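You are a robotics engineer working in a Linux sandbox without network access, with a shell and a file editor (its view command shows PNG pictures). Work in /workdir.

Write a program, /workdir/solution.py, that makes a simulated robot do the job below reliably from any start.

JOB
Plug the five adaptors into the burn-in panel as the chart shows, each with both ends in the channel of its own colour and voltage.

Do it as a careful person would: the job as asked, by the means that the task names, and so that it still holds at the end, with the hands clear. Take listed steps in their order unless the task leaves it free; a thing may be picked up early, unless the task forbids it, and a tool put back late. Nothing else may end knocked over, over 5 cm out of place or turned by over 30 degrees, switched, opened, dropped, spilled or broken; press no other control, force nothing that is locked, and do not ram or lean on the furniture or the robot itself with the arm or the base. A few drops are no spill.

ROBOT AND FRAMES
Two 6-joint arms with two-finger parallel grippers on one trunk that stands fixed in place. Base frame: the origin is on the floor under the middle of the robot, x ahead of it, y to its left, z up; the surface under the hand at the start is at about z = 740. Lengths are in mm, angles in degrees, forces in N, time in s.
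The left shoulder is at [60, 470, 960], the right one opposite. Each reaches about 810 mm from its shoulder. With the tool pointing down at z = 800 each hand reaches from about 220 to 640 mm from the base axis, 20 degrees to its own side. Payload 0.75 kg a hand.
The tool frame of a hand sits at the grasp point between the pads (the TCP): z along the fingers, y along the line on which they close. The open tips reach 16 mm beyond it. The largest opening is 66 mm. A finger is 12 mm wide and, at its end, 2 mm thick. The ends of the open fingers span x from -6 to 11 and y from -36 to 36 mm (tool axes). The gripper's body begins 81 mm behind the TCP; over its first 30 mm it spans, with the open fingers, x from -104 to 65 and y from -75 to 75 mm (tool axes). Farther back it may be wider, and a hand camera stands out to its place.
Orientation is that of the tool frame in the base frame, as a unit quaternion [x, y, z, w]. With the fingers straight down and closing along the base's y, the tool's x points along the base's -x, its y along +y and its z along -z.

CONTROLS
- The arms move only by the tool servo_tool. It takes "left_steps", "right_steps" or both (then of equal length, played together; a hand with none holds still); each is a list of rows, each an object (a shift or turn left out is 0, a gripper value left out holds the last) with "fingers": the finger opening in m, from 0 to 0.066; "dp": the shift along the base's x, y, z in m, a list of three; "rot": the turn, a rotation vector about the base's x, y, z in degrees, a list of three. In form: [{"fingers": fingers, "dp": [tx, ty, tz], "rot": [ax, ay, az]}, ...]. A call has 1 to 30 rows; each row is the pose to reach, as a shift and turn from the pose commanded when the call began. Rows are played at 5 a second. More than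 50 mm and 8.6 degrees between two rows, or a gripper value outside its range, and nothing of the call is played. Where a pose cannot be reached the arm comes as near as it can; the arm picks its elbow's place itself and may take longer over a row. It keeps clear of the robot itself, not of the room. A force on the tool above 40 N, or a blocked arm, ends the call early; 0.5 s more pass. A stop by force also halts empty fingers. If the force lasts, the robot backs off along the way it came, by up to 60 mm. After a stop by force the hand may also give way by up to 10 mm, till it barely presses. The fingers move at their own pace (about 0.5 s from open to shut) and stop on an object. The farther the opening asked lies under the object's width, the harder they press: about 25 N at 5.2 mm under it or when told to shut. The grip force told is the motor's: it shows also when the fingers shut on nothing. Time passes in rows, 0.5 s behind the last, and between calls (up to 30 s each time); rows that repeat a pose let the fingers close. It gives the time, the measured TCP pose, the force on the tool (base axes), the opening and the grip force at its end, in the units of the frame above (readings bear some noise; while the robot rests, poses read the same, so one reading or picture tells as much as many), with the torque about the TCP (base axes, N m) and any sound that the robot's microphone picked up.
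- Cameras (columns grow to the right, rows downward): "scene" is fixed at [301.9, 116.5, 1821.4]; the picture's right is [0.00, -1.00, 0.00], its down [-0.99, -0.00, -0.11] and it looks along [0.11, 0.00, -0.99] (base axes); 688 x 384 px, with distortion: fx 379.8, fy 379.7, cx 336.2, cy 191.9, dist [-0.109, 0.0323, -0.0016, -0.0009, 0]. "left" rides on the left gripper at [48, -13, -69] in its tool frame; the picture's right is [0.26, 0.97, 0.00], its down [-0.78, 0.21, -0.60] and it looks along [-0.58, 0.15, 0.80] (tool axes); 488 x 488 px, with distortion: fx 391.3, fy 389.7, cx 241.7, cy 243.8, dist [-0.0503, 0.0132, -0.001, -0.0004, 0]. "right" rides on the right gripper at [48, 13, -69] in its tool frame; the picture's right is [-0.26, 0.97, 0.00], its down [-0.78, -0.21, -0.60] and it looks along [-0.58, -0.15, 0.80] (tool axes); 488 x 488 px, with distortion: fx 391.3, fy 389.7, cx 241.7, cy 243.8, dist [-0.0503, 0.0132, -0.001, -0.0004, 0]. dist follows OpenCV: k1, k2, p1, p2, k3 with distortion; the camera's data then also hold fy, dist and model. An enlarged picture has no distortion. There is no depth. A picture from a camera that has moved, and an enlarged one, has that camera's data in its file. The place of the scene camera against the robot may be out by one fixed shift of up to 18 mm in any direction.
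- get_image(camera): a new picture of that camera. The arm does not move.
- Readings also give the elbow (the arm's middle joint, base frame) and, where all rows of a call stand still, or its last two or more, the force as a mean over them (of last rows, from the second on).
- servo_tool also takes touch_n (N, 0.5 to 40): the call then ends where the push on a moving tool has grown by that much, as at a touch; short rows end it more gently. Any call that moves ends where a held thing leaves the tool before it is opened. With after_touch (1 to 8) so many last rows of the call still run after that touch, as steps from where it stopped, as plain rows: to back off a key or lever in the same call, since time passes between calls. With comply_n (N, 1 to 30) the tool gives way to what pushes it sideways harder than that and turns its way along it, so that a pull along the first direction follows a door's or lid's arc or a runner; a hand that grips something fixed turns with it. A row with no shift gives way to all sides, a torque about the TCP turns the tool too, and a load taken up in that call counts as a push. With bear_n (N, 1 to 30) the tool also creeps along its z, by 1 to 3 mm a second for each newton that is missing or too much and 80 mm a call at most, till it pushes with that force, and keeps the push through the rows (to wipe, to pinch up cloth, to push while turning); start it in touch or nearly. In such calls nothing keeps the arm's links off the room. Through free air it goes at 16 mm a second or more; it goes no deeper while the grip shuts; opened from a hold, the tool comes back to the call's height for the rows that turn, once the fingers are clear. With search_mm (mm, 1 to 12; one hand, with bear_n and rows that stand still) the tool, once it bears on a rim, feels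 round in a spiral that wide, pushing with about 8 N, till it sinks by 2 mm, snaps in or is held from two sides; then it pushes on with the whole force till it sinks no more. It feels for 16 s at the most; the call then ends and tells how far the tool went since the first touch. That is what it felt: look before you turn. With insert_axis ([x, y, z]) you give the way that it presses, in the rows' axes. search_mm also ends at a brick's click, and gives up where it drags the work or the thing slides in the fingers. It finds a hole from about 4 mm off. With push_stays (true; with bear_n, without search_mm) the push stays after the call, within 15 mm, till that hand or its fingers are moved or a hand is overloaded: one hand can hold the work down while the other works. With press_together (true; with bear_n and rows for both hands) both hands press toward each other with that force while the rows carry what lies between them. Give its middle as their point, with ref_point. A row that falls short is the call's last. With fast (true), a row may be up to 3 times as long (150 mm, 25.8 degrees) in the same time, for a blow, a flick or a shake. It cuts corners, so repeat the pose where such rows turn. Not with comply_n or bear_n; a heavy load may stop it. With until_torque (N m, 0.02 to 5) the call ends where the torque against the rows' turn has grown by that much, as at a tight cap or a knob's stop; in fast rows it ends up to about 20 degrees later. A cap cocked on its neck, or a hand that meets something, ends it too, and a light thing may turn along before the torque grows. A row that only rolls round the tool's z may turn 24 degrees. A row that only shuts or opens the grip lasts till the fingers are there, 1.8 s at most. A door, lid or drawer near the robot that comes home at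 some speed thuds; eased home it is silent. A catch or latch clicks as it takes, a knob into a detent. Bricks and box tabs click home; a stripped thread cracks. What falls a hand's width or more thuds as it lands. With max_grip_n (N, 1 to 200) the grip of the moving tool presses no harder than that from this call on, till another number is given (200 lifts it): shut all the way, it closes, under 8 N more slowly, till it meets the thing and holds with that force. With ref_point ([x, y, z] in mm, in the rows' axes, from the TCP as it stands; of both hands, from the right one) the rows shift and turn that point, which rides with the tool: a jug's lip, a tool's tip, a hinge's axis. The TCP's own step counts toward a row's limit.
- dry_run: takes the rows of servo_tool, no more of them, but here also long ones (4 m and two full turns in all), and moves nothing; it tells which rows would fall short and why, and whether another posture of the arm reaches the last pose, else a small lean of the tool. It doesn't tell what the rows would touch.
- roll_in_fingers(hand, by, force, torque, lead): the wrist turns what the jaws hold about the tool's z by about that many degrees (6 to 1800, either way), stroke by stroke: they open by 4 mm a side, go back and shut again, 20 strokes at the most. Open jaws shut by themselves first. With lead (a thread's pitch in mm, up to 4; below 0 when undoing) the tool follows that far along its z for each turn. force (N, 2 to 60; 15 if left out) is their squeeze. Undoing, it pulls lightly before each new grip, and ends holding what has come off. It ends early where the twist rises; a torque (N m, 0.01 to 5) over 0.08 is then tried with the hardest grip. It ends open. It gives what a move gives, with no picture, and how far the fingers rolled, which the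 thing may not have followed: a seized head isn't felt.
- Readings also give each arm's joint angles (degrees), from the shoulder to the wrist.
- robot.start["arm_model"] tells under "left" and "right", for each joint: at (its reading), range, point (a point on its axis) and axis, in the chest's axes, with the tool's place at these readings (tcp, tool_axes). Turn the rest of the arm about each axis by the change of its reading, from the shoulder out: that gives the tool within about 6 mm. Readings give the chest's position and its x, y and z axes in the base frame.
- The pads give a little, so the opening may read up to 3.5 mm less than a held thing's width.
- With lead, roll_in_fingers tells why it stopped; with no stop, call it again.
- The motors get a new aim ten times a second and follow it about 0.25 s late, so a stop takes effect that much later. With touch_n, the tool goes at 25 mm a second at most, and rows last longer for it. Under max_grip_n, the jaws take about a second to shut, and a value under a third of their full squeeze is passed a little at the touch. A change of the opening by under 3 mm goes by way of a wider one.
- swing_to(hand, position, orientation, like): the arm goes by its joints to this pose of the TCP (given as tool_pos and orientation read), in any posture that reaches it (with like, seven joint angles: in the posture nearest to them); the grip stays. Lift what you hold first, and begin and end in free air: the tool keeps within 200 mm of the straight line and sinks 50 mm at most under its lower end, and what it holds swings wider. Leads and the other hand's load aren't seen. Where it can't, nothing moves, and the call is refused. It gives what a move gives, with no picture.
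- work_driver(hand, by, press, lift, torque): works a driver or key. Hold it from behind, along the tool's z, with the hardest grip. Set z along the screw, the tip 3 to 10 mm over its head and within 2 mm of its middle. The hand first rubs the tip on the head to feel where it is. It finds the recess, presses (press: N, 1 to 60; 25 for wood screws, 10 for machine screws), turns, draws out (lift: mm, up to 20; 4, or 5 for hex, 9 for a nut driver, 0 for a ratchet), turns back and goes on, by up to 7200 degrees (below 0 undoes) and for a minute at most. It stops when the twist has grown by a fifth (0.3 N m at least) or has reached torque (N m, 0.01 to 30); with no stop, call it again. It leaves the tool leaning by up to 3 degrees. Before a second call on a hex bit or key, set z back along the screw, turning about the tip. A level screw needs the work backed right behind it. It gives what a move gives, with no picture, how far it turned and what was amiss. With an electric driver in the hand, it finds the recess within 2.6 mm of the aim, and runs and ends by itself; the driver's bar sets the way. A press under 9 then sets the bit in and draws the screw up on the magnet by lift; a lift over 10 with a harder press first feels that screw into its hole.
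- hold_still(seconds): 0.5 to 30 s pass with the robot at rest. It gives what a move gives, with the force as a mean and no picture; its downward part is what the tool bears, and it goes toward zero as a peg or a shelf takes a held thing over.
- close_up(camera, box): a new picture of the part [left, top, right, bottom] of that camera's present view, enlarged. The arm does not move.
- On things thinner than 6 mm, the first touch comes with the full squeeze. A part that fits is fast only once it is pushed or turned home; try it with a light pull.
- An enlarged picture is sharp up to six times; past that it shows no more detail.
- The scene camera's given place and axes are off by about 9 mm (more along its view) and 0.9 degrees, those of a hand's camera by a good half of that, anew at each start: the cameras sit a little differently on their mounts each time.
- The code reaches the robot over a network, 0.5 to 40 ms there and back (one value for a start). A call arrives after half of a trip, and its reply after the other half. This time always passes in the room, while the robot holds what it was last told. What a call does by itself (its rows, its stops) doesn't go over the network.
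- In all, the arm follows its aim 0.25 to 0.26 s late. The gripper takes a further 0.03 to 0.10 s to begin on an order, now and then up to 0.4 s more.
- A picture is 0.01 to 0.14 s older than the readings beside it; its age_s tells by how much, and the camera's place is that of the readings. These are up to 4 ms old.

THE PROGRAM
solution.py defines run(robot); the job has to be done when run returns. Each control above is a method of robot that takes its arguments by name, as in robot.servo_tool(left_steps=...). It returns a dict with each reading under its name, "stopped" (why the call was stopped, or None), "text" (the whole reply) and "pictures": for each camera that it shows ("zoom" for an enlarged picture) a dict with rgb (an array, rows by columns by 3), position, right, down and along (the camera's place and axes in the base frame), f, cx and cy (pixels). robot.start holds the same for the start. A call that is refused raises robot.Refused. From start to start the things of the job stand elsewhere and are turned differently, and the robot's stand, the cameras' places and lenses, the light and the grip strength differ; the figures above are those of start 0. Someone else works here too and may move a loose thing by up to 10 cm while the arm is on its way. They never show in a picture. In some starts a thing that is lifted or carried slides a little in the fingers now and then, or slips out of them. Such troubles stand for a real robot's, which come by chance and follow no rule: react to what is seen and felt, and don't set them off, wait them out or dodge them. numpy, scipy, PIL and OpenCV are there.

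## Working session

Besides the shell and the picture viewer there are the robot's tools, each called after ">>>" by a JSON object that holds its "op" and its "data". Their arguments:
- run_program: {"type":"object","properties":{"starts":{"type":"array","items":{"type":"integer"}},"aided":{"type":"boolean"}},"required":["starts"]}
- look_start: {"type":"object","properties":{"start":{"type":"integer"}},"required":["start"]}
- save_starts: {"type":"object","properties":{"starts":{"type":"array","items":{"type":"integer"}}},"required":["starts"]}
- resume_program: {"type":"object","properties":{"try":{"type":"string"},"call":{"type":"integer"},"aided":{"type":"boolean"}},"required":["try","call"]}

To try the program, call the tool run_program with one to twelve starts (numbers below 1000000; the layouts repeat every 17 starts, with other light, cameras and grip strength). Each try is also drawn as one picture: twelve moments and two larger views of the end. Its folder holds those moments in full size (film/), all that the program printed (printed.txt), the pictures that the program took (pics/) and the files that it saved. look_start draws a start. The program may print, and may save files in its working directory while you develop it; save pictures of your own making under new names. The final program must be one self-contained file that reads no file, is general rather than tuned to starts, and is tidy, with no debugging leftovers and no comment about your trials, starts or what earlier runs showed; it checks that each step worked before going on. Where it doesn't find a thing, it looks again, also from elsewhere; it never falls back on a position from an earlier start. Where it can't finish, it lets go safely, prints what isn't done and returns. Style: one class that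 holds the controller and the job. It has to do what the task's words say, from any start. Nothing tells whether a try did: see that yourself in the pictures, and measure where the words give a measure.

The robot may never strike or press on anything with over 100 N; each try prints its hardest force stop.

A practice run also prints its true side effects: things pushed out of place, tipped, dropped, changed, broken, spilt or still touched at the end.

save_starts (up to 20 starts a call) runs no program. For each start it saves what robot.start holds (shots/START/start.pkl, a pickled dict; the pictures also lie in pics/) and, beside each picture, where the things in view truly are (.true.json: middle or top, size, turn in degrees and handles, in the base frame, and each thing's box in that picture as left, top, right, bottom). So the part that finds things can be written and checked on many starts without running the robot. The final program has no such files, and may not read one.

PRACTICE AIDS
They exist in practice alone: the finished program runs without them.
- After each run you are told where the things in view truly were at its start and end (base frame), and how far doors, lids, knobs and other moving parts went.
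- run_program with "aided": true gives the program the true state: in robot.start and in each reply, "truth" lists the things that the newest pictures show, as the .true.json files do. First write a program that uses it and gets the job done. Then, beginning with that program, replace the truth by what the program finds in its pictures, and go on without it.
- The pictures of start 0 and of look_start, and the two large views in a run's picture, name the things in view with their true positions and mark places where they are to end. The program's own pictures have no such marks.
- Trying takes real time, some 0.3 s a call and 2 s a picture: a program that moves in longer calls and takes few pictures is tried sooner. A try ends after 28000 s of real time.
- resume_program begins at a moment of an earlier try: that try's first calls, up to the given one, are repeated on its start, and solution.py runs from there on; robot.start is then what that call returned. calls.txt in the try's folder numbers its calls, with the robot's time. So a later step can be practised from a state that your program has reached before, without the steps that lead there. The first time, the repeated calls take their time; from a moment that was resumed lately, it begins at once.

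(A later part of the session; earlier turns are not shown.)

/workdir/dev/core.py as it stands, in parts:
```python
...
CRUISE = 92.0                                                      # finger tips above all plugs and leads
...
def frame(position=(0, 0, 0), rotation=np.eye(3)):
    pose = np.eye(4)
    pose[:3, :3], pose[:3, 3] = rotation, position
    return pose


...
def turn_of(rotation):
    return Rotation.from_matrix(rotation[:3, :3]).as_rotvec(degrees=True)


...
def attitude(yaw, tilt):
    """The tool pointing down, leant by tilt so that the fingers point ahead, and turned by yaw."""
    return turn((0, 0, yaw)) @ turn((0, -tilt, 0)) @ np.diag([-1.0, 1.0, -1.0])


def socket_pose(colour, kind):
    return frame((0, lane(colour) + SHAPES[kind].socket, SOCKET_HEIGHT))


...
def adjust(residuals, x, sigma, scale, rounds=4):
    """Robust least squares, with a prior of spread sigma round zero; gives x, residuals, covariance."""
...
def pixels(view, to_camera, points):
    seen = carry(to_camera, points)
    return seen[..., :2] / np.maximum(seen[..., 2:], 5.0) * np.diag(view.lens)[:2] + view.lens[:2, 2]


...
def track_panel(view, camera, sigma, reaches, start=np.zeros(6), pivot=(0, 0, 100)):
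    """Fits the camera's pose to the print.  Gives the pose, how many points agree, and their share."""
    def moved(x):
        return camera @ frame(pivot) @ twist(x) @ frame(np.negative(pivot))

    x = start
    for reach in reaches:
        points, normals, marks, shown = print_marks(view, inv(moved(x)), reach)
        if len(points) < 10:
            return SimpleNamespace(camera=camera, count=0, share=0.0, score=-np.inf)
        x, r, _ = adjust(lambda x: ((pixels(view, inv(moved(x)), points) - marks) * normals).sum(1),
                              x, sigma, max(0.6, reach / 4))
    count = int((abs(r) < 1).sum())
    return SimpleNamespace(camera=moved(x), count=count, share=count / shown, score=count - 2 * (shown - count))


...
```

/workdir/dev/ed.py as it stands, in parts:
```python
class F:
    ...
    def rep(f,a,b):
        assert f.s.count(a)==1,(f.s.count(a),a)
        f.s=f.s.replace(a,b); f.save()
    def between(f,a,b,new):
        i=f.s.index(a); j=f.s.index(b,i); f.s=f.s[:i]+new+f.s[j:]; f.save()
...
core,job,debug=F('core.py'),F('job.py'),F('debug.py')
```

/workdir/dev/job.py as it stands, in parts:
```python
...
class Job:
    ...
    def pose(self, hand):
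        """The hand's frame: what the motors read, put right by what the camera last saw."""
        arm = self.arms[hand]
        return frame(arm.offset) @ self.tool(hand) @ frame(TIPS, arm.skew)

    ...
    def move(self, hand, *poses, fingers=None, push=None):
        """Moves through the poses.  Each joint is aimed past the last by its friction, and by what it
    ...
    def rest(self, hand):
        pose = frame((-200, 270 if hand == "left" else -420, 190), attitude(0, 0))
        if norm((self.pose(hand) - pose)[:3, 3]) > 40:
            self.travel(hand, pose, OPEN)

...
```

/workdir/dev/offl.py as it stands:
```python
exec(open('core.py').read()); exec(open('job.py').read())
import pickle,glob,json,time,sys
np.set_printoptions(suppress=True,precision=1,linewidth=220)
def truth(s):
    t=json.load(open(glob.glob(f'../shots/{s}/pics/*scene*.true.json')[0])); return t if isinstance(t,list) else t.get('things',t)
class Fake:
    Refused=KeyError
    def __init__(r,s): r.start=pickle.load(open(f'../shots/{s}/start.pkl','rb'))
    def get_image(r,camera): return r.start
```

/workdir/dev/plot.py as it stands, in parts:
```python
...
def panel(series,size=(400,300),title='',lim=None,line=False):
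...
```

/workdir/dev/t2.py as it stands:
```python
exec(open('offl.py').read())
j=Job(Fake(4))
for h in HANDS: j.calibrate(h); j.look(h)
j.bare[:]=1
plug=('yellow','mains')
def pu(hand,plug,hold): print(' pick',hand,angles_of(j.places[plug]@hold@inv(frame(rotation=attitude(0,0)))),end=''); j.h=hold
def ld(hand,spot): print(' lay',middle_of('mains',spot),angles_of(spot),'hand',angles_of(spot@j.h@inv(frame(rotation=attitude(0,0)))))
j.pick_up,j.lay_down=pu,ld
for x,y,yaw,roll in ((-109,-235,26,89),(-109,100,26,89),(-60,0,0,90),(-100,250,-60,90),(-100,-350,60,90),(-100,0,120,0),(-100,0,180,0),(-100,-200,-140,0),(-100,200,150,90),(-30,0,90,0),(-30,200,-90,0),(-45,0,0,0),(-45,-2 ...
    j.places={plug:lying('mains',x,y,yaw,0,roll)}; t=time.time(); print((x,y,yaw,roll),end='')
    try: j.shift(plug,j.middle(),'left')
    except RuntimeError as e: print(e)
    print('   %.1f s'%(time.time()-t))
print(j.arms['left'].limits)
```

```bash
cd /workdir/dev; cat job.py | head -520
```

```text
# ---------------------------------------------------------------- the robot and the job

class Job:
    """A plug is named by (colour, kind).  A step that goes wrong raises RuntimeError, and is tried anew."""

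    def __init__(self, robot):
        self.robot, self.reading = robot, dict(robot.start)
        self.arms = {hand: self.arm_model(hand) for hand in HANDS}
        self.places = {}                    # where the loose plugs lie
        self.hints = {}                     # the y near which a plug went missing
        self.plugged = set()
        self.tries = dict.fromkeys(self.loose(), 0)
        self.setbacks = 0                   # since the last plug went home
        self.snapped = False                # whether the plug in hand was heard to snap home
        self.cleared = set()                # channels whose lane has been made free
        self.bare = np.zeros((len(MAP_X), len(MAP_Y)), np.float32)      # where the table was seen to be bare

    # ------------------------------------------------------------ where the hands are

    def arm_model(self, hand):
        told, chest = self.reading["arm_model"][hand], np.array(self.reading["chest position"], float)
        axes = np.array(told["axis"], float)[JOINTS]
        tool = frame(told["tcp"] + chest, Rotation.from_matrix(np.array(told["tool_axes"]).T).as_matrix())
        return SimpleNamespace(
            at=np.radians(told["at"])[JOINTS], limits=np.array(told["range"], float)[JOINTS], tool=tool,
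            points=np.array(told["point"])[JOINTS] + chest, axes=axes / norm(axes, axis=1)[:, None],
            side=1 if hand == "left" else -1, slack=np.zeros(6), offset=np.zeros(3), skew=np.eye(3),
            anchored_at=None, mount=None, grey=None, plug=None, held=None)

    def forward(self, hand, joints):
        """The tool's pose in the base frame at these joint angles, and its Jacobian."""
        arm, pose, axes, points = self.arms[hand], np.eye(4), [], []
        for axis, point, angle in zip(arm.axes, arm.points, joints - arm.at):
            axes.append(pose[:3, :3] @ axis)
            points.append(carry(pose, point))
            rotation = turn(np.degrees(angle) * axis)
            pose = pose @ frame(point - rotation @ point, rotation)
        pose = pose @ arm.tool
        return pose, np.vstack([np.cross(axes, pose[:3, 3] - points).T, np.transpose(axes)])

    def inverse(self, hand, tool, joints):
        """The joint angles near the given ones that reach the tool's pose, and how far they miss it."""
        for _ in range(30):
            pose, jacobian = self.forward(hand, joints)
            change, miss = joint_step(jacobian, pose, tool)
            if miss < 0.02:
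                break
            joints = joints + change * min(1, 0.4 / abs(change).max())
        return joints, miss

    def tool(self, hand):
        return frame(self.reading[hand + "_tool_pos"], Rotation.from_quat(self.reading[hand + "_orientation"]).as_matrix())

    def joints(self, hand):
        return self.inverse(hand, self.tool(hand), np.radians(self.reading[hand + "_joint angles"])[JOINTS])[0]

    def opening(self, hand):
        return self.reading[hand + "_gripper_width"]

    def pose(self, hand):
        """The hand's frame: what the motors read, put right by what the camera last saw."""
        arm = self.arms[hand]
        return frame(arm.offset) @ self.tool(hand) @ frame(TIPS, arm.skew)

    def tool_for(self, hand, pose):
        arm = self.arms[hand]
        return frame(-arm.offset) @ pose @ inv(frame(TIPS, arm.skew))

    def anchor(self, hand, camera):
        arm = self.arms[hand]
        true, read = camera @ inv(arm.mount), self.tool(hand) @ frame(TIPS)
        arm.offset, arm.skew = true[:3, 3] - read[:3, 3], read[:3, :3].T @ true[:3, :3]
        arm.anchored_at = self.tool(hand)

    # ------------------------------------------------------------ moving

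    def servo(self, hand, rows):
        reply = self.robot.servo_tool(**{hand + "_steps": rows})
        self.reading.update(reply)
        self.snapped |= "snap" in str(reply.get("heard"))
        arm = self.arms[hand]
        if arm.plug and self.opening(hand) < SHAPES[arm.plug[1]].half_width:
            self.plugged.discard(arm.plug)
            self.hints[arm.plug], arm.plug = self.pose(hand)[1, 3], None
            arm.slack = 0 * arm.slack
            raise RuntimeError("the plug slipped out of the fingers")
        if self.reading["stopped"]:
            arm.slack = 0 * arm.slack
            raise RuntimeError(self.reading["stopped"])

    def grip(self, hand, opening):
        self.servo(hand, [{"fingers": opening / 1000}] * 2)

    def move(self, hand, *poses, fingers=None, push=None):
        """Moves through the poses.  Each joint is aimed past the last by its friction, and by what it
        yields under a push (N) toward the panel; slack is how far its aim lies from where it is."""
        arm, joints = self.arms[hand], self.joints(hand)
        path = [self.tool(hand), *(self.tool_for(hand, pose) for pose in poses)]
        goal = self.inverse(hand, path[-1], joints)[0]
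        jacobian = self.forward(hand, goal)[1]
        last_leg, band = joint_step(jacobian, *path[-2:])[0], STICK_BAND + LOAD_BAND * abs(jacobian[2])
        aim = goal + np.where(abs(last_leg) > band / 15, np.sign(last_leg) * band, np.clip(arm.slack, -band, band) / 2)
        aim += jacobian[0] * (push or 0) / STIFFNESS
        path[0], path[-1] = self.forward(hand, joints + arm.slack)[0], self.forward(hand, aim)[0]
        rows = rows_along(path, 8 if push is not None else 22 if arm.plug else 36)
        if fingers is not None:
            rows[len(rows) // 2]["fingers"] = fingers / 1000
        self.servo(hand, rows)
        arrived = self.joints(hand)
        arm.slack = aim - arrived
        if push is None:
            moved, play = last_leg + arrived - goal, band + np.radians(0.2)
            slid = ramp(np.degrees(abs(moved)), 0.05, 0.25) * (0.3 + 0.4 * ramp(np.degrees(abs(arrived - joints).max()), 2, 10))
            arm.slack = np.clip(arm.slack + slid * (np.sign(moved) * band - arm.slack), -play, play)

    def settle(self, hand, pose, tolerance, tries=4):
        for _ in range(tries):
            if (abs(self.pose(hand)[:3, 3] - pose[:3, 3]) < tolerance).all():
                break
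            self.move(hand, pose)

    def travel(self, hand, pose, fingers=None):
        """Goes to the pose over the top of all plugs and leads."""
        def above(pose):
            x, y, z = pose[:3, 3]
            return frame((min(x, -60), y, max(z, CRUISE)), pose[:3, :3])

        here = self.pose(hand)
        far = norm((here - pose)[:2, 3]) > 30
        self.move(hand, *(above(end) for end in (here, pose) if far and end[2, 3] < CRUISE), pose, fingers=fingers)

    def rest(self, hand):
        pose = frame((-200, 270 if hand == "left" else -420, 190), attitude(0, 0))
        if norm((self.pose(hand) - pose)[:3, 3]) > 40:
            self.travel(hand, pose, OPEN)

    def give_way_to(self, hand):
        self.rest(HANDS[hand == "left"])

    # ------------------------------------------------------------ what the arms can reach

    def strain(self, hand, pose):
        """How awkward the pose is; infinite where it is out of reach or the gripper would meet the bench."""
        arm = self.arms[hand]
        x, y, z = carry(pose, GRIPPER_BODY).T
        if z.min() < 10 or np.max([-x, z - PANEL_HEIGHT, abs(y) - PANEL_HALF_WIDTH - 6], 0).min() < 3:
            return np.inf
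        tool = self.tool_for(hand, pose)
        ahead, aside = (tool[:3, 3] - arm.points[0])[:2]
        bearing = -arm.side * np.degrees(np.arctan2(aside, ahead))
        joints, miss = self.inverse(hand, tool, np.radians([bearing, 35, 85, 0, 45, bearing]))
        joints = np.degrees(joints)
        spare = np.minimum(joints - arm.limits[:, 0], arm.limits[:, 1] - joints)
        if miss > 1 or (spare < [3, 3, 14, 10, 5, 10]).any():
            return np.inf
        return 3 * ramp(spare[1], 12, 3) + 3 * ramp(abs(joints[4]), 25, 5) + 2 * ramp(abs(joints[3]), 45, 110) + ramp(z.min(), 30, 10)

    def best_hold(self, hand, plug, *places):
        """The easiest way for the hand to hold the plug in all these places, or None.  It changes after setbacks."""
        best = (np.inf, None)
        for cost, hold in holds_on(plug[1], places[0], (25, 25, 15, 34)[self.setbacks % 4]):
            for place in places:
                if cost < best[0]:
                    cost += self.strain(hand, place @ hold)
            best = (cost, hold) if cost < best[0] else best
        return best[1]

    def hands_for(self, y):
        """Both hands, the nearer to this y first."""
        return sorted(HANDS, key=lambda hand: abs(self.arms[hand].points[0, 1] + self.arms[hand].offset[1] - y))

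    def middle(self):
        """The y that lies straight ahead of the robot, where both hands reach."""
        return np.mean([self.arms[hand].offset[1] for hand in HANDS])

    # ------------------------------------------------------------ looking

    def picture(self, hand):
        return make_view(self.robot.get_image(camera=hand)["pictures"][hand])

    def calibrate(self, hand):
        """Finds the panel, and how the camera sits on the hand."""
        arm, view = self.arms[hand], make_view(self.robot.start["pictures"][hand])
        for place in ((380, 260, 1020), (340, 150, 980), (400, 340, 1050), None):
            rated = inv(self.tool(hand) @ frame(TIPS)) @ view.read
            view.hidden = cover(view, [(inv(rated), solid) for solid in finger_solids(OPEN, 70)], 20)
            panel = find_panel(view) if self.opening(hand) > OPEN - 2 else None
            if panel:
                def mounted(x):
                    return frame(x[:3]) @ rated @ frame(rotation=turn(x[3:]))

                arm.grey = panel_grey(view, panel.camera)
                fingers = fit_solids(view, lambda x: inv(mounted(x)), [(solid, likeness(view, "black"), 4) for solid in finger_solids(OPEN)],
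                                     [4, 4, 4, 0.3, 0.3, 0.3], (45, 35, 25, 18, 12, 8, 5, 3, 2))
                if fingers.share > 0.6:
                    arm.mount = mounted(fingers.x)
                    return self.anchor(hand, panel.camera)
            if place is None:
                raise RuntimeError("the panel was not found")
            self.move(hand, frame(np.multiply(place, (1, arm.side, 1)), attitude(0, 0)), fingers=OPEN)
            view = self.picture(hand)

    def look(self, hand):
        """Takes a picture, and puts the hand's pose right by the panel's print where enough of it shows.
        The farther the hand has gone since, the more its readings may be out."""
        arm, view = self.arms[hand], self.picture(hand)
        view.fingers = cover(view, [(inv(arm.mount), solid) for solid in finger_solids(self.opening(hand), 70)], 4)
        view.camera = self.pose(hand) @ arm.mount
        plugs = [(socket_pose(*plug), plug[1]) for plug in self.plugged]
        plugs += [(self.pose(hand) @ arm.held, arm.plug[1])] if arm.plug else []
        view.hidden = view.fingers | cover(view, [(inv(view.camera) @ pose, SOLIDS[kind]) for pose, kind in plugs], 5)
        gone = inv(arm.anchored_at) @ self.tool(hand)
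        doubt = min(6, 1 + norm(gone[:3, 3]) / 45 + norm(turn_of(gone)) / 7)
        view.panel = match_panel(view, view.camera, doubt, 0.38 * doubt)
        if view.panel.share < 0.9 and doubt < 5:
            view.panel = max(view.panel, match_panel(view, view.camera, 6, 2.5), key=lambda fit: fit.score)
        view.anchored = view.panel.count >= min(25, 8 * doubt) and view.panel.share > 0.68
        if view.anchored:
            view.camera = view.panel.camera
            self.anchor(hand, view.camera)
            grey = panel_grey(view, view.camera)
            arm.grey = arm.grey if grey is None else grey
        balance(view, arm.grey)
        view.off_table = view.hidden | cover(view, [(inv(view.camera), PANEL_SOLID)], 1)
        uv, shown = table_pixels(view, MAP_X, MAP_Y, 2)
        shown &= sample(view.off_table, uv) == 0
        marking = sample(likeness(view, "white"), uv) * (abs(MAP_Y) > PANEL_HALF_WIDTH + 30)
        self.bare[shown] = np.maximum(sample(likeness(view, "table"), uv), marking)[shown]
        return view

    def loose(self):
        return [(colour, kind) for colour in COLOURS for kind in SHAPES if (colour, kind) not in self.plugged]

    def survey(self, y, x=-195):
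        """Looks down on the table from over this place, and notes where the loose plugs lie."""
        hand = self.hands_for(y)[0]
        self.give_way_to(hand)
        self.travel(hand, frame((x, y, 170), attitude(0, 5)), OPEN)
        view = self.look(hand)
        for plug in self.loose():
            found = find_lying(view, plug, self.places.get(plug))
            if found:
                self.places[plug] = found.pose

    def search(self, plug):
        """Makes sure that the plug's place is known, looking from ever more sides."""
        for x, ys in ((-195, SURVEY), (-140, (320, 160, 10, -110, -240, -380)), (-265, (270, 110, -50, -190, -340))):
            for y in sorted(ys, key=lambda y: abs(y - self.hints.get(plug, 0))):
                if plug in self.places:
                    return
                self.survey(y, x)
        if plug not in self.places:
            raise RuntimeError("the plug was not found")

    def fit_at_socket(self, view, plug, poses, sigma, reaches):
        """A black plug cannot be told from the dark ring of its socket, so that ring is left out."""
        ring = [(inv(view.camera) @ socket_pose(*plug), box([0], (-9, 9), (-9, 9)))] * (plug == ("black", "load"))
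        return fit_near(view, plug, poses, sigma, reaches, view.fingers | cover(view, ring, 2))

    def measure_hold(self, hand):
        """Sees how the plug sits between the fingers, where it may have slid."""
        arm, view = self.arms[hand], self.look(hand)
        colour, kind = arm.plug
        askew = kind == "mains" and self.opening(hand) > width_in(kind, arm.held) - 0.4
        sigma = [3, 2, 3, 6, 4, 4] if askew else [3, 0.4, 3, 0.5, 4, 0.5]
        fits = [self.fit_at_socket(view, arm.plug, [self.pose(hand) @ arm.held], sigma, reaches)
                for reaches in ((1.5, 1, 0.5, 0), (7, 5, 3, 2, 1, 0.5, 0))]
        fit = fits[fits[1].count > fits[0].count + 2]
        if fit.share > (0.35 if colour == "white" else 0.55):
            arm.held = inv(self.pose(hand)) @ fit.pose
        return fit

    def measure_gap(self, hand, plug):
        """How far the plug stands out from home, or None where it does not show in its socket."""
        view = self.look(hand)
        home, out = (self.fit_at_socket(view, plug, [frame((-gap, 0, 0)) @ socket_pose(*plug) for gap in gaps],
                                        [3, 0.4, 0.4, 1, 1.5, 1], (2, 1, 0.5, 0)) for gaps in ([0], [3, 6]))
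        fit = out if out.count > home.count + 2 else home
        return (-fit.pose[0, 3] if view.anchored and fit.share > 0.4 else None), fit

    # ------------------------------------------------------------ handling a plug

    def close_on(self, hand, plug, place, hold):
        """Shuts the fingers, and takes the plug to lie square between them."""
        arm, width = self.arms[hand], width_in(plug[1], hold)
        self.grip(hand, 0)
        if not width - 3.6 < self.opening(hand) < width + 5:
            shut_to = self.opening(hand)
            self.grip(hand, min(OPEN, max(width, shut_to) + 2 * FINGER_PLAY))
            raise RuntimeError(f"the fingers shut to {shut_to} mm, not on the plug")
        miss = inv(place @ hold) @ self.pose(hand)
        arm.plug, arm.held = plug, inv(hold @ twist(np.r_[miss[:3, 3], turn_of(miss)] * [1, 0, 1, 0, 1, 0]))
        self.hints[plug], self.snapped = place[1, 3], False

    def pick_up(self, hand, plug, hold):
        kind, width = plug[1], width_in(plug[1], hold)
        self.give_way_to(hand)
        expected = self.places.pop(plug)
        self.hints[plug] = expected[1, 3]
        for aside in (0, 20, -20):
            self.travel(hand, expected @ hold @ frame((12, aside, -68)), OPEN)
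            if found := find_lying(self.look(hand), plug, expected):
                break
        else:
            raise RuntimeError("the plug is not where it was")
        place = self.places[plug] = found.pose
        if norm((place - expected)[:2, 3]) > 25 or on_its_side(place) != on_its_side(expected) or self.strain(hand, place @ hold) == np.inf:
            raise RuntimeError("the plug has moved")
        self.move(hand, place @ hold @ frame((0, 0, -26)), fingers=width + 2 * FINGER_PLAY)
        view = self.look(hand)
        found = fit_lying(view, plug, self.places.pop(plug))
        if found.share < 0.4 and filled(view, plug, found.pose) < 0.7 or norm(turn_of(inv(place) @ found.pose)) > 40:
            raise RuntimeError("the plug has moved")
        self.settle(hand, off_the_table(found.pose @ hold, width + 2 * FINGER_PLAY), (2, 2, 1.3))
        self.close_on(hand, plug, found.pose, hold)
        if self.opening(hand) > width + (1.5 if kind == "load" else -0.15) and self.setbacks % 3 < 2:
            raise RuntimeError("the plug does not lie square between the fingers")

    def let_go(self, hand):
        """Opens the fingers, and draws back to where the camera sees the plug."""
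        arm = self.arms[hand]
        width, arm.plug = width_in(arm.plug[1], arm.held), None
        self.grip(hand, width + 2 * FINGER_PLAY)
        self.move(hand, self.pose(hand) @ frame((0, 0, -30)), self.pose(hand) @ frame((12, 0, -68)), fingers=OPEN)

    def lay_down(self, hand, place):
        arm = self.arms[hand]
        plug = arm.plug
        self.travel(hand, frame((0, 0, 22)) @ place @ inv(arm.held))
        if abs(arm.held[1, 1]) > 0.7:
            self.measure_hold(hand)
        goal = off_the_table(place @ inv(arm.held), width_in(plug[1], arm.held) + 2 * FINGER_PLAY)
        self.move(hand, frame((0, 0, 6)) @ goal)
        self.settle(hand, goal, (5, 5, 1.5), 2)
        self.hints[plug] = place[1, 3]
        self.let_go(hand)
        if found := find_lying(self.look(hand), plug, place):
            self.places[plug] = found.pose

    def depth(self, hand):
        """How deep the held plug's pins are in its socket, and how far to the left and above it."""
        arm = self.arms[hand]
        return (self.pose(hand) @ arm.held - socket_pose(*arm.plug))[:3, 3] + [SHAPES[arm.plug[1]].pins, 0, 0]

    def at_depth(self, hand, depth, aside=(0, 0)):
        """The hand's pose that gives the held plug this depth."""
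        arm = self.arms[hand]
        return socket_pose(*arm.plug) @ frame((depth - SHAPES[arm.plug[1]].pins, *aside)) @ inv(arm.held)

    def find_way_in(self, hand, aside):
        """Sets the pins on the socket and presses lightly; tells whether they went in."""
        self.settle(hand, self.at_depth(hand, -5, aside), (2, 1.2, 1.2))
        self.move(hand, self.at_depth(hand, -2, aside))
        aim = np.array(aside, float)
        for force in (0, 1.5, 3, 5, 8):
            self.move(hand, self.at_depth(hand, max(self.depth(hand)[0], -2) + 2.5, aim), push=force)
            if self.depth(hand)[0] > 4.5:
                return True
            aim += 0.6 * (aside - self.depth(hand)[1:])
        return False

    def press(self, hand, forces, limit, till_snap):
        """Pushes ever harder, till the force read reaches the limit or the plug goes no deeper."""
        pins, entry = SHAPES[self.arms[hand].plug[1]].pins, self.depth(hand)
        for force in forces:
            before = self.depth(hand)[0]
            self.move(hand, self.at_depth(hand, before + (np.clip(pins + 1 - before, 1, 4) if till_snap else 1), entry[1:]), push=force)
            depth = self.depth(hand)
            skated, stalled = norm((depth - entry)[1:]) > 3.5, force > 20 and depth[0] < before + 0.4
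            if till_snap and self.snapped or skated or stalled or norm(self.reading[hand + "_contact_force"]) > limit:
                break
        self.move(hand, self.pose(hand), push=1)

    def press_home(self, hand):
        self.press(hand, (10, 13, 16, 19, 21, 23, 25), 31, True)

    def seat(self, hand):
        """Takes a new grip, which frees the plug of any twist from the fingers, and pushes it to its stop."""
        self.grip(hand, self.opening(hand) + 6)
        self.grip(hand, 0)
        self.press(hand, (8, 11, 14), 26, False)

    def draw_out(self, hand):
        """Takes the held plug straight back from the panel."""
        for _ in range(3):
            depth = self.depth(hand)
            if depth[0] > -3:
                self.move(hand, self.at_depth(hand, -6, depth[1:]), push=-8 * (depth[0] > 4))

    def insert(self, hand):
        arm = self.arms[hand]
        for asides in (((0, 0), (0, 0), (0, 1.8), (0, -1.8)),
                       ((0, 0), (1.6, 0), (-1.6, 0), (0, 3.4), (0, -3.4)),
                       ((0, 0), (1.5, 2), (-1.5, -2), (-1.5, 2), (1.5, -2))):
            self.travel(hand, self.at_depth(hand, -22, (0, 28)))
            self.measure_hold(hand)
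            self.move(hand, self.at_depth(hand, -12), self.at_depth(hand, -7))
            self.measure_hold(hand)
            for aside in asides:
                self.snapped = False
                if self.find_way_in(hand, aside) and not self.snapped:
                    self.press_home(hand)
                if self.snapped:
                    self.plugged.add(arm.plug)
                    return self.seat(hand)
                if abs(self.depth(hand)[0]) < 6:
                    arm.offset[0] += 0.7 * (0.6 - self.depth(hand)[0])      # the pins stand on the panel's face
                self.draw_out(hand)
        raise RuntimeError("the plug did not go in")

    def confirm(self, hand, plug):
        """Sees that the plug is fully home.  Where the pictures leave a doubt, it is gripped and pushed again."""
        socket = socket_pose(*plug)
        hold, gaps = self.best_hold(hand, plug, socket), []
        for aside in (0, 15, -15):
            self.settle(hand, socket @ hold @ frame((12, aside, -68)), 10, 1)
            gap, _ = self.measure_gap(hand, plug)
            if gap is not None and gap < 0:
                return
            gaps += [] if gap is None else [gap]
        self.plugged.discard(plug)
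        self.hints[plug] = socket[1, 3]
        gap = min(gaps, default=0)
        place = frame((-gap, 0, 0)) @ socket
        self.move(hand, place @ hold @ frame((0, 0, -26)), fingers=width_in(plug[1], hold) + 2 * FINGER_PLAY)
        self.look(hand)
        self.settle(hand, place @ hold, 1.2)
        self.close_on(hand, plug, place, hold)
        if gap > 2:
            self.press_home(hand)
            if not self.snapped:
                raise RuntimeError("the plug does not go home")
        self.plugged.add(plug)
        self.seat(hand)
        self.let_go(hand)

    # ------------------------------------------------------------ making room

    def free_spot(self, plug, y, usable, lanes=(), yaws=(0, -15, 15, -30, 30), roll=0):
        """A bare place near this y for which usable(place) holds, away from other plugs and hanging leads; or None."""
        colour, kind = plug
        shape = SHAPES[kind]
        across = np.linspace(-1, 1, 17)
        body = box(np.linspace(-shape.length - 8, shape.pins + 4, 16), across * (shape.half_width + 4), [0])
        fingers = box(np.linspace(-10, 10, 6) - shape.grip_back, across * (shape.half_width + FINGER_PLAY + 8), [0])
        footprint = np.vstack([body, fingers]) + [shape.length / 2, 0, 0]
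        spots = box(np.arange(-230, -70, 6), y + np.arange(-120, 121, 4), yaws)
        ways = np.exp(1j * np.radians(spots[:, 2]))
        middles = spots[:, 0] + 1j * spots[:, 1]
        points = middles[:, None] + ways[:, None] * (footprint[:, 0] + 1j * footprint[:, 1])
        cost = 600 * (1 - sample(self.bare, np.dstack([points.imag - MAP_Y[0], points.real - MAP_X[0]]) / 2).mean(1))
        cost += abs(spots[:, 1] - y) + 0.25 * abs(spots[:, 0] + 110) + 0.8 * abs(spots[:, 2])
        for other, place in self.places.items():
            if other != plug:
                size = SHAPES[other[1]]
                seen = (complex(*middle_of(other[1], place)[:2]) - middles) / ways
                behind, beside = -seen.real, abs(seen.imag) - size.half_width
                cost += 200 * ramp(beside, shape.half_width + 28, shape.half_width + 12) * ramp(abs(behind), 80, 60)
                cost += 60 * ramp(beside, 20, 5) * (behind > -200)
        for hanging in {colour for colour, _ in self.plugged} - {colour} | set(lanes):
            cost += 150 * ramp(abs(spots[:, 1] - lane(hanging)) - 30 - shape.half_width, 26, 8)
        refused = []
        for x, y, yaw in spots[np.argsort(cost)]:
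            if len(refused) > 60:
                break
            if not any(abs(x - a) + abs(y - b) + abs(yaw - c) / 2 < 14 for a, b, c in refused):
                if usable(spot := lying(kind, x, y, yaw, 0, roll)):
                    return spot
                refused.append((x, y, yaw))
        return None

    def shift(self, plug, y, taker=None, lanes=()):
        """Lays a plug down near this y; with a taker, where that hand can take it on to its socket.
        An adaptor on its side is laid down rolled so far that it tips flat."""
        self.search(plug)
        place = self.places[plug]
        rolls = sorted((42, 138), reverse=self.tries[plug] % 2 == 0) if on_its_side(place) else [0]
        hands = [hand for hand in self.hands_for(place[1, 3]) if self.best_hold(hand, plug, place) is not None]
        for yaws, wanted_by in (((0, -15, 15, -30, 30), taker), ((0, -30, 30, -60, 60), None), ((-85, 85), None)):
            for hand, roll in product(hands, rolls):
                def usable(spot):
                    return (not wanted_by or self.best_hold(wanted_by, plug, rolled(spot, -roll), socket_pose(*plug)) is not None) \
                        and self.best_hold(hand, plug, place, spot) is not None

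                if (spot := self.free_spot(plug, y, usable, lanes, yaws, roll)) is not None:
                    self.pick_up(hand, plug, self.best_hold(hand, plug, place, spot))
                    return self.lay_down(hand, spot)
        self.places.pop(plug)
        raise RuntimeError("no hand can move the plug from where it lies")

    def in_lane(self, y, margin=14):
        """The colours of the loose plugs that lie in a lane along this y."""
        return {colour for (colour, kind), place in self.places.items()
                if abs(middle_of(kind, place)[1] - y) < 30 + SHAPES[kind].half_width + margin}

    def free_side(self, colour):
        """To which side (1 left, -1 right, 0 neither) what lies in the channel's lane can be moved."""
        in_the_way = self.in_lane(lane(colour)) - {colour}
        for side in (-1, 1):
            y = lane(colour) + side * CHANNEL_PITCH
            if len(in_the_way) == 1 and not self.in_lane(y, 0) - in_the_way and all(lane(done) != y for done, _ in self.plugged):
                return side
        return 0

    def clear_lane(self, colour):
        """Moves another adaptor from under the place where this one's lead will hang."""
        side = self.free_side(colour)
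        for other in self.in_lane(lane(colour)) - {colour} if side else ():
            self.survey(lane(colour) + side * 60)
            for kind in sorted(SHAPES, key=lambda kind: -side * SHAPES[kind].socket):
                y = lane(colour) + side * 100 + SHAPES[kind].socket
                if (other, kind) in self.places and side * (y - self.places[other, kind][1, 3]) > 10:
                    self.shift((other, kind), y, lanes=[colour])

    # ------------------------------------------------------------ the job

    def plug_in(self, plug):
        socket = socket_pose(*plug)
```

```bash
cd /workdir/dev; sed -n '518,625p' job.py; echo ------; sed -n '312,350p' core.py; echo ------; cat debug.py; cat ed.py; cat t3.py
```

```text
    def plug_in(self, plug):
        socket = socket_pose(*plug)
        hand = self.hands_for(socket[1, 3])[0]
        self.search(plug)
        hold = self.best_hold(hand, plug, self.places[plug], socket)
        if hold is None:
            near = self.hands_for(self.places[plug][1, 3])[0] == hand and abs(self.places[plug][1, 3] - self.middle()) > 80
            y = self.places[plug][1, 3] if near else self.middle()
            self.survey(y)
            return self.shift(plug, y, hand)
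        self.pick_up(hand, plug, hold)
        self.insert(hand)
        self.let_go(hand)
        self.confirm(hand, plug)
        self.setbacks = 0

    def next_plug(self, plugs):
        """An adaptor that is begun is finished first.  Lanes that have to be cleared go while there is room;
        the lane in which the hands pass plugs to each other goes last.  The leading end goes first."""
        def rank(plug):
            colour, kind = plug
            begun = colour in self.cleared
            blocked = bool(self.in_lane(lane(colour)) - {colour})
            passing = abs(lane(colour) - self.middle()) < CHANNEL_PITCH / 2
            ys = [place[1, 3] for (other, _), place in self.places.items() if other == colour]
            way = np.sign(lane(colour) - np.mean(ys)) if ys else 1
            return not begun, passing, 1 - blocked if self.free_side(colour) or not blocked else 2, lane(colour), -way * SHAPES[kind].socket

        return min(plugs, key=rank)

    def put_away(self, hand):
        """Frees the hand of its plug: where that is home it stays, else it is laid on the table."""
        arm = self.arms[hand]
        if self.snapped or arm.plug in self.plugged:
            self.plugged.add(arm.plug)
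            return self.let_go(hand)
        if self.pose(hand)[0, 3] > -50 and self.pose(hand)[2, 3] > 35:
            self.draw_out(hand)
        roll = 0 if abs(arm.held[1, 1]) > 0.7 else 90
        spot = self.free_spot(arm.plug, self.pose(hand)[1, 3], lambda spot: self.strain(hand, spot @ inv(arm.held)) < np.inf,
                              yaws=(0, -30, 30, -85, 85, 180), roll=roll)
        if spot is None:
            spot = lying(arm.plug[1], *middle_of(arm.plug[1], self.pose(hand) @ arm.held)[:2], angles_of(self.pose(hand) @ arm.held)[0], 0, roll)
        self.lay_down(hand, spot)

    def recover(self):
        """Frees the hands and lifts them clear."""
        for hand, arm in self.arms.items():
            for _ in range(3):
                try:
                    if arm.plug:
                        self.put_away(hand)
                    if self.pose(hand)[2, 3] < 60:
                        self.move(hand, self.pose(hand) @ frame((0, 0, -68)))
                    break
                except (RuntimeError, self.robot.Refused) as trouble:
                    print(f"{hand} hand: {trouble}")

    def attempt(self, what, step, *arguments):
        try:
            step(*arguments)
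            return True
        except (RuntimeError, self.robot.Refused) as trouble:
            print(f"{what}: {trouble}")
            self.setbacks += 1
            self.recover()
            return False

    def advance(self, plug):
        if plug[0] not in self.cleared and self.setbacks < 5:
            self.clear_lane(plug[0])
        self.cleared.add(plug[0])
        self.plug_in(plug)

    def check(self, plug):
        hand = self.hands_for(socket_pose(*plug)[1, 3])[0]
        self.give_way_to(hand)
        self.travel(hand, socket_pose(*plug) @ self.best_hold(hand, plug, socket_pose(*plug)) @ frame((12, 0, -68)), OPEN)
        self.confirm(hand, plug)

    def run(self):
        try:
            for hand in HANDS:
                self.calibrate(hand)
        except (RuntimeError, self.robot.Refused) as trouble:
            return print(f"Nothing is done: {trouble}")
        for y in SURVEY:
            self.attempt("survey", self.survey, y)
        for _ in range(3):
            while plugs := [plug for plug in self.loose() if self.tries[plug] < TRIES]:
                missing = [plug for plug in plugs if plug not in self.places]
                if missing:
                    self.tries[missing[0]] += 0 if self.attempt(" ".join(missing[0]), self.search, missing[0]) else 5
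                    continue
                plug = self.next_plug(plugs)
                self.tries[plug] += 1
                self.attempt(" ".join(plug), self.advance, plug)
            if all([self.attempt(" ".join(plug), self.check, plug)
                    for plug in sorted(self.plugged, key=lambda plug: socket_pose(*plug)[1, 3])]):
                break
        for hand in HANDS:
            self.attempt(hand + " hand", self.rest, hand)
        print("Not plugged in: " + ", ".join(map(" ".join, self.loose())) if self.loose() else "All five adaptors are plugged in.")


def run(robot):
    Job(robot).run()
------
    return grey * (ramp(light, 0.5, 0.7) if colour == "white" else ramp(light, 0.6, 0.42))


# ---------------------------------------------------------------- the panel in a picture

def print_edges(view, to_camera):
    """Which points of the print show, where, and the way from their dark to their light side."""
    uv = pixels(view, to_camera, PRINT_POINTS)
    shown = np.flatnonzero(within(view, uv) & (carry(to_camera, PRINT_POINTS)[:, 2] > 20) & (sample(view.hidden, uv) == 0))
    points, ways, uv = PRINT_POINTS[shown], PRINT_WAYS[shown], uv[shown]
    along = pixels(view, to_camera, points + 0.1 * ways) - uv
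    normals = along[:, ::-1] * [1, -1] / (norm(along, axis=1)[:, None] + 1e-9)
    outward = pixels(view, to_camera, points + 0.1 * np.cross(ways, [1, 0, 0])) - uv
    return shown, uv, normals * np.sign((outward * normals).sum(1))[:, None]


def print_marks(view, to_camera, reach):
    shown, uv, normals = print_edges(view, to_camera)
    if not len(shown):
        return PRINT_POINTS[:0], normals, uv, 0
    steps, light = profiles(view.dim, uv, normals, reach + 3)
    sort = PRINT_SORTS[shown]
    score = np.where(sort[:, None] == THIN, 40 * gaussian_filter1d(light, 2, order=2), 8 * gaussian_filter1d(light, 2, order=1))
    score *= np.exp(-0.3 * (steps / reach) ** 2) / (light.max(1, keepdims=True) + 10)
    offset, strength = peaks(steps[5:-5], score[:, 5:-5])
    found = strength > np.where(sort == BOLD, 0.12, 0.05)
    return PRINT_POINTS[shown][found], normals[found], (uv + normals * offset[:, None])[found], len(shown)


def track_panel(view, camera, sigma, reaches, start=np.zeros(6), pivot=(0, 0, 100)):
    """Fits the camera's pose to the print.  Gives the pose, how many points agree, and their share."""
    def moved(x):
        return camera @ frame(pivot) @ twist(x) @ frame(np.negative(pivot))

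    x = start
    for reach in reaches:
        points, normals, marks, shown = print_marks(view, inv(moved(x)), reach)
        if len(points) < 10:
            return SimpleNamespace(camera=camera, count=0, share=0.0, score=-np.inf)
------


import pickle, time, os, traceback
np.set_printoptions(suppress=True, precision=1, linewidth=200)
class Debug(Job):
    def __init__(s, robot):
        super().__init__(robot); s.log=[]; s.rec=[]; s.stack=[]; s.out=open('trace.txt','w',buffering=1); s.npic=0
    def say(s,*a): print('%5.0f'%s.reading['time'],' '*len(s.stack),*a,file=s.out)
    def servo(s,hand,rows):
        try: super().servo(hand,rows)
        finally:
            if s.reading.get('heard'): s.say('HEARD',s.reading.pop('heard'))
            s.rec.append((hand,rows,{},{k:v for k,v in s.reading.items() if k not in('pictures','arm_model','truth')},s.stack[-1] if s.stack else ''))
    def picture(s,hand):
        s.pic=s.robot.get_image(camera=hand)['pictures'][hand]; return make_view(s.pic)
    def look(s,hand,*a):
        before=s.pose(hand); arm=s.arms[hand]; guess=before@arm.mount; v=super().look(hand,*a); p=s.pose(hand)
        s.say('look',len(s.log),hand[0],v.panel.count,round(v.panel.share,2),'' if v.anchored else 'UNANCHORED',p[:3,3],'d',p[:3,3]-before[:3,3],turn_of(p@inv(before)))
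        s.log.append(dict(tag=s.stack[-1] if s.stack else '',hand=hand,pic=dict(s.pic,rgb=cv2.imencode('.png',s.pic['rgb'])[1]),camera=v.camera,guess=guess,mount=arm.mount,opening=s.opening(hand),grey=arm.grey,plug=arm.plug,held=arm.held,plugged=set(s.plugged),anchored=v.anchored,places=dict(s.places),args=s.args,time=s.reading['time']))
        return v
    def move(s,hand,*poses,**k):
        super().move(hand,*poses,**k); p=s.pose(hand); e=p[:3,3]-poses[-1][:3,3]; r=turn_of(p@inv(poses[-1]))
        if s.stack and s.stack[-1] in('find_way_in','press_home','draw_out','seat'): s.say('.',k.get('push'),s.depth(hand),s.reading[hand+'_contact_force'])
        elif norm(e)>6 or norm(r)>2.5: s.say('MISS',hand,poses[-1][:3,3],e,r,s.reading[hand+'_joint angles'])
def short(a):
    if isinstance(a,np.ndarray) and a.shape==(4,4): return '(%.0f %.0f %.0f y%.0f'%(*a[:3,3],angles_of(a)[0])+(' p%.0f r%.0f)'%tuple(angles_of(a)[1:]) if norm(angles_of(a)[1:])>3 else ')')
    if isinstance(a,SimpleNamespace): return 'fit x %s n %d share %.2f shown %.2f'%(a.x,a.count,a.share,a.shown)+(' '+short(a.pose) if hasattr(a,'pose') else '')+(' score %.2f %s'%(a.score,[round(float(p),2) for p in a.parts]) if hasattr(a,'parts') else '')
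    if isinstance(a,tuple): return ' '.join(map(short,a))
    if isinstance(a,float): return '%.1f'%a
    return '' if callable(a) else str(a)
def wrap(name,enter):
    def f(s,*a,**k):
        if enter: s.say(name,short(a) if name!='pick_up' else short(a[:2])+' %.0f'%np.degrees(np.arctan2(a[2][0,2],norm(a[2][1:3,2]))))
        s.stack.append(name); s.args=[x for x in a if not callable(x)]
        try: r=getattr(Job,name)(s,*a,**k)
        except RuntimeError as e:
            if not hasattr(e,'told'): e.told=1; s.say('TROUBLE',e)
            raise
        finally: s.stack.pop()
        if r is not None: s.say(name,'->',short(r))
        if name=='close_on': s.say('grip',s.opening(a[0]),inv(s.arms[a[0]].held)[:3,3])
        if name=='survey': s.say('places',*[c[:3]+k[0]+short(p) for (c,k),p in s.places.items()])
        return r
    setattr(Debug,name,f)
for n in 'survey pick_up lay_down insert confirm clear_lane plug_in recover check calibrate'.split(): wrap(n,True)
for n in 'measure_hold measure_gap find_way_in press_home seat draw_out free_spot close_on'.split(): wrap(n,False)
def run(robot):
    global find_lying
    j=Debug(robot); inner=find_lying
    def find_lying(v,plug,*a):
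        r=inner(v,plug,*a)
        if j.stack and j.stack[-1]!='survey': j.say('found',short(r))
        return r
    try: (EXPERIMENT if 'EXPERIMENT' in globals() else Debug.run)(j)
    finally:
        pickle.dump(j.log,open('log.pkl','wb'))
        pickle.dump((dict((k,v) for k,v in robot.start.items() if k!='pictures'),j.rec),open('rec.pkl','wb'))
class F:
    def __init__(f,name): f.name=name; f.s=open(name).read()
    def rep(f,a,b):
        assert f.s.count(a)==1,(f.s.count(a),a)
        f.s=f.s.replace(a,b); f.save()
    def between(f,a,b,new):
        i=f.s.index(a); j=f.s.index(b,i); f.s=f.s[:i]+new+f.s[j:]; f.save()
    def save(f): open(f.name,'w').write(f.s)
core,job,debug=F('core.py'),F('job.py'),F('debug.py')
exec(open('offl.py').read())
j=Job(Fake(4))
for h in HANDS: j.calibrate(h); j.look(h)
for kind in SHAPES:
  plug=('yellow',kind)
  for y in (250,0,-130,-250):
    print(kind,y,'yaw -90..90')
    for x in (-25,-35,-45,-55,-65,-80):
        print('  ',x,''.join('#' if carry(lying(kind,x,y,yaw),[SHAPES[kind].pins,0,0])[0]>0 else next((h[0] for h in j.hands_for(y) if j.best_hold(h,plug,lying(kind,x,y,yaw)) is not None),'.') for yaw in range(-90,91,10)))
```

```bash
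cd /workdir/dev; cat > /tmp/e.py <<'EOF'
from ed import *
core.rep('''def socket_pose(colour, kind):''','''def heading(pose):
    """The yaw of a hand."""
    return np.degrees(np.arctan2(-pose[0, 1], pose[1, 1]))


def socket_pose(colour, kind):''')
job.between('''        """Goes to the pose over the top of all plugs and leads."""''','''    def rest(self, hand):''','''        """Goes to the pose over the top of all plugs and leads.  Wide turns are made away from the panel."""
        def above(pose):
            x, y, z = pose[:3, 3]
            return frame((min(x, -60), y, max(z, CRUISE)), pose[:3, :3])

        here = self.pose(hand)
        wide = norm(turn_of(pose @ inv(here))) > 30 and max(abs(heading(here)), abs(heading(pose))) > 70
        if wide:
            self.move(hand, above(here), frame((-160, (here + pose)[1, 3] / 2, CRUISE + 20), attitude(0, 10)))
            here = self.pose(hand)
        far = wide or norm((here - pose)[:2, 3]) > 30
        self.move(hand, *(above(end) for end in (here, pose) if far and end[2, 3] < CRUISE), pose, fingers=fingers)

''')
job.rep('''        if z.min() < 10 or np.max(''','''        if abs(heading(pose)) > 160 or z.min() < 10 or np.max(''')
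core.rep('''        x, r, _ = adjust(lambda x: ((pixels(view, inv(moved(x)), points) - marks) * normals).sum(1),
                              x, sigma, max(0.6, reach / 4))''','''        x, r, _ = adjust(lambda x: ((pixels(view, inv(moved(x)), points) - marks) * normals).sum(1), x, sigma, max(0.6, reach / 4))''')
EOF
python /tmp/e.py; cat core.py job.py debug.py > ../solution.py; python lint.py; python t2.py 2>&1 | tail -20
```

```text
undefined {'EXPERIMENT'}
no attr set()
unused {'_', 'npic'}
(-45, 0, 0, 0) pick left [  0. -27.   0.] lay [-110.  -131.4   12. ] [ 0. -0.  0.] hand [  0. -27.   0.]
   0.1 s
(-45, -218, 0, 0) pick right [  0. -27.   0.] lay [-110.  -131.4   12. ] [ 0. -0.  0.] hand [  0. -27.   0.]
   0.1 s
(-280, 0, 0, 0) pick left [  0. -24.   0.] lay [-110.  -131.4   12. ] [ 0. -0.  0.] hand [  0. -24.   0.]
   0.2 s
(-280, 300, 0, 0) pick left [  0. -18.   0.] lay [-110.  -131.4   12. ] [ 0. -0.  0.] hand [  0. -18.   0.]
   0.2 s
(-280, -350, 0, 0) pick right [  0. -24.   0.] lay [-110.  -131.4   12. ] [ 0. -0.  0.] hand [  0. -24.   0.]
   0.2 s
(-150, -400, 0, 30) pick right [-14.3 -23.2  32.9] lay [-110.  -131.4   12. ] [ 0. -0.  0.] hand [  0. -27.   0.]
   0.1 s
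(-60, 100, 180, 0) pick left [180.  12.   0.] lay [-182.  -131.4   12. ] [ 0. -0.  0.] hand [ 0. 12.  0.]
   0.3 s
[[-175.  175.]
 [-104.   70.]
 [   2.  178.]
 [-175.  175.]
 [-105.  126.]
 [-175.  175.]]
Traceback (most recent call last):
  File "/tmp/e.py", line 1, in <module>
    from ed import *
ModuleNotFoundError: No module named 'ed'
```

```bash
cd /workdir/dev; PYTHONPATH=. python /tmp/e.py; cat core.py job.py debug.py > ../solution.py; python lint.py; grep -n "heading" core.py job.py
```

```text
undefined {'EXPERIMENT'}
no attr set()
unused {'npic', '_'}
core.py:73:def heading(pose):
job.py:131:        wide = norm(turn_of(pose @ inv(here))) > 30 and max(abs(heading(here)), abs(heading(pose))) > 70
job.py:152:        if abs(heading(pose)) > 160 or z.min() < 10 or np.max([-x, z - PANEL_HEIGHT, abs(y) - PANEL_HALF_WIDTH - 6], 0).min() < 3:
```

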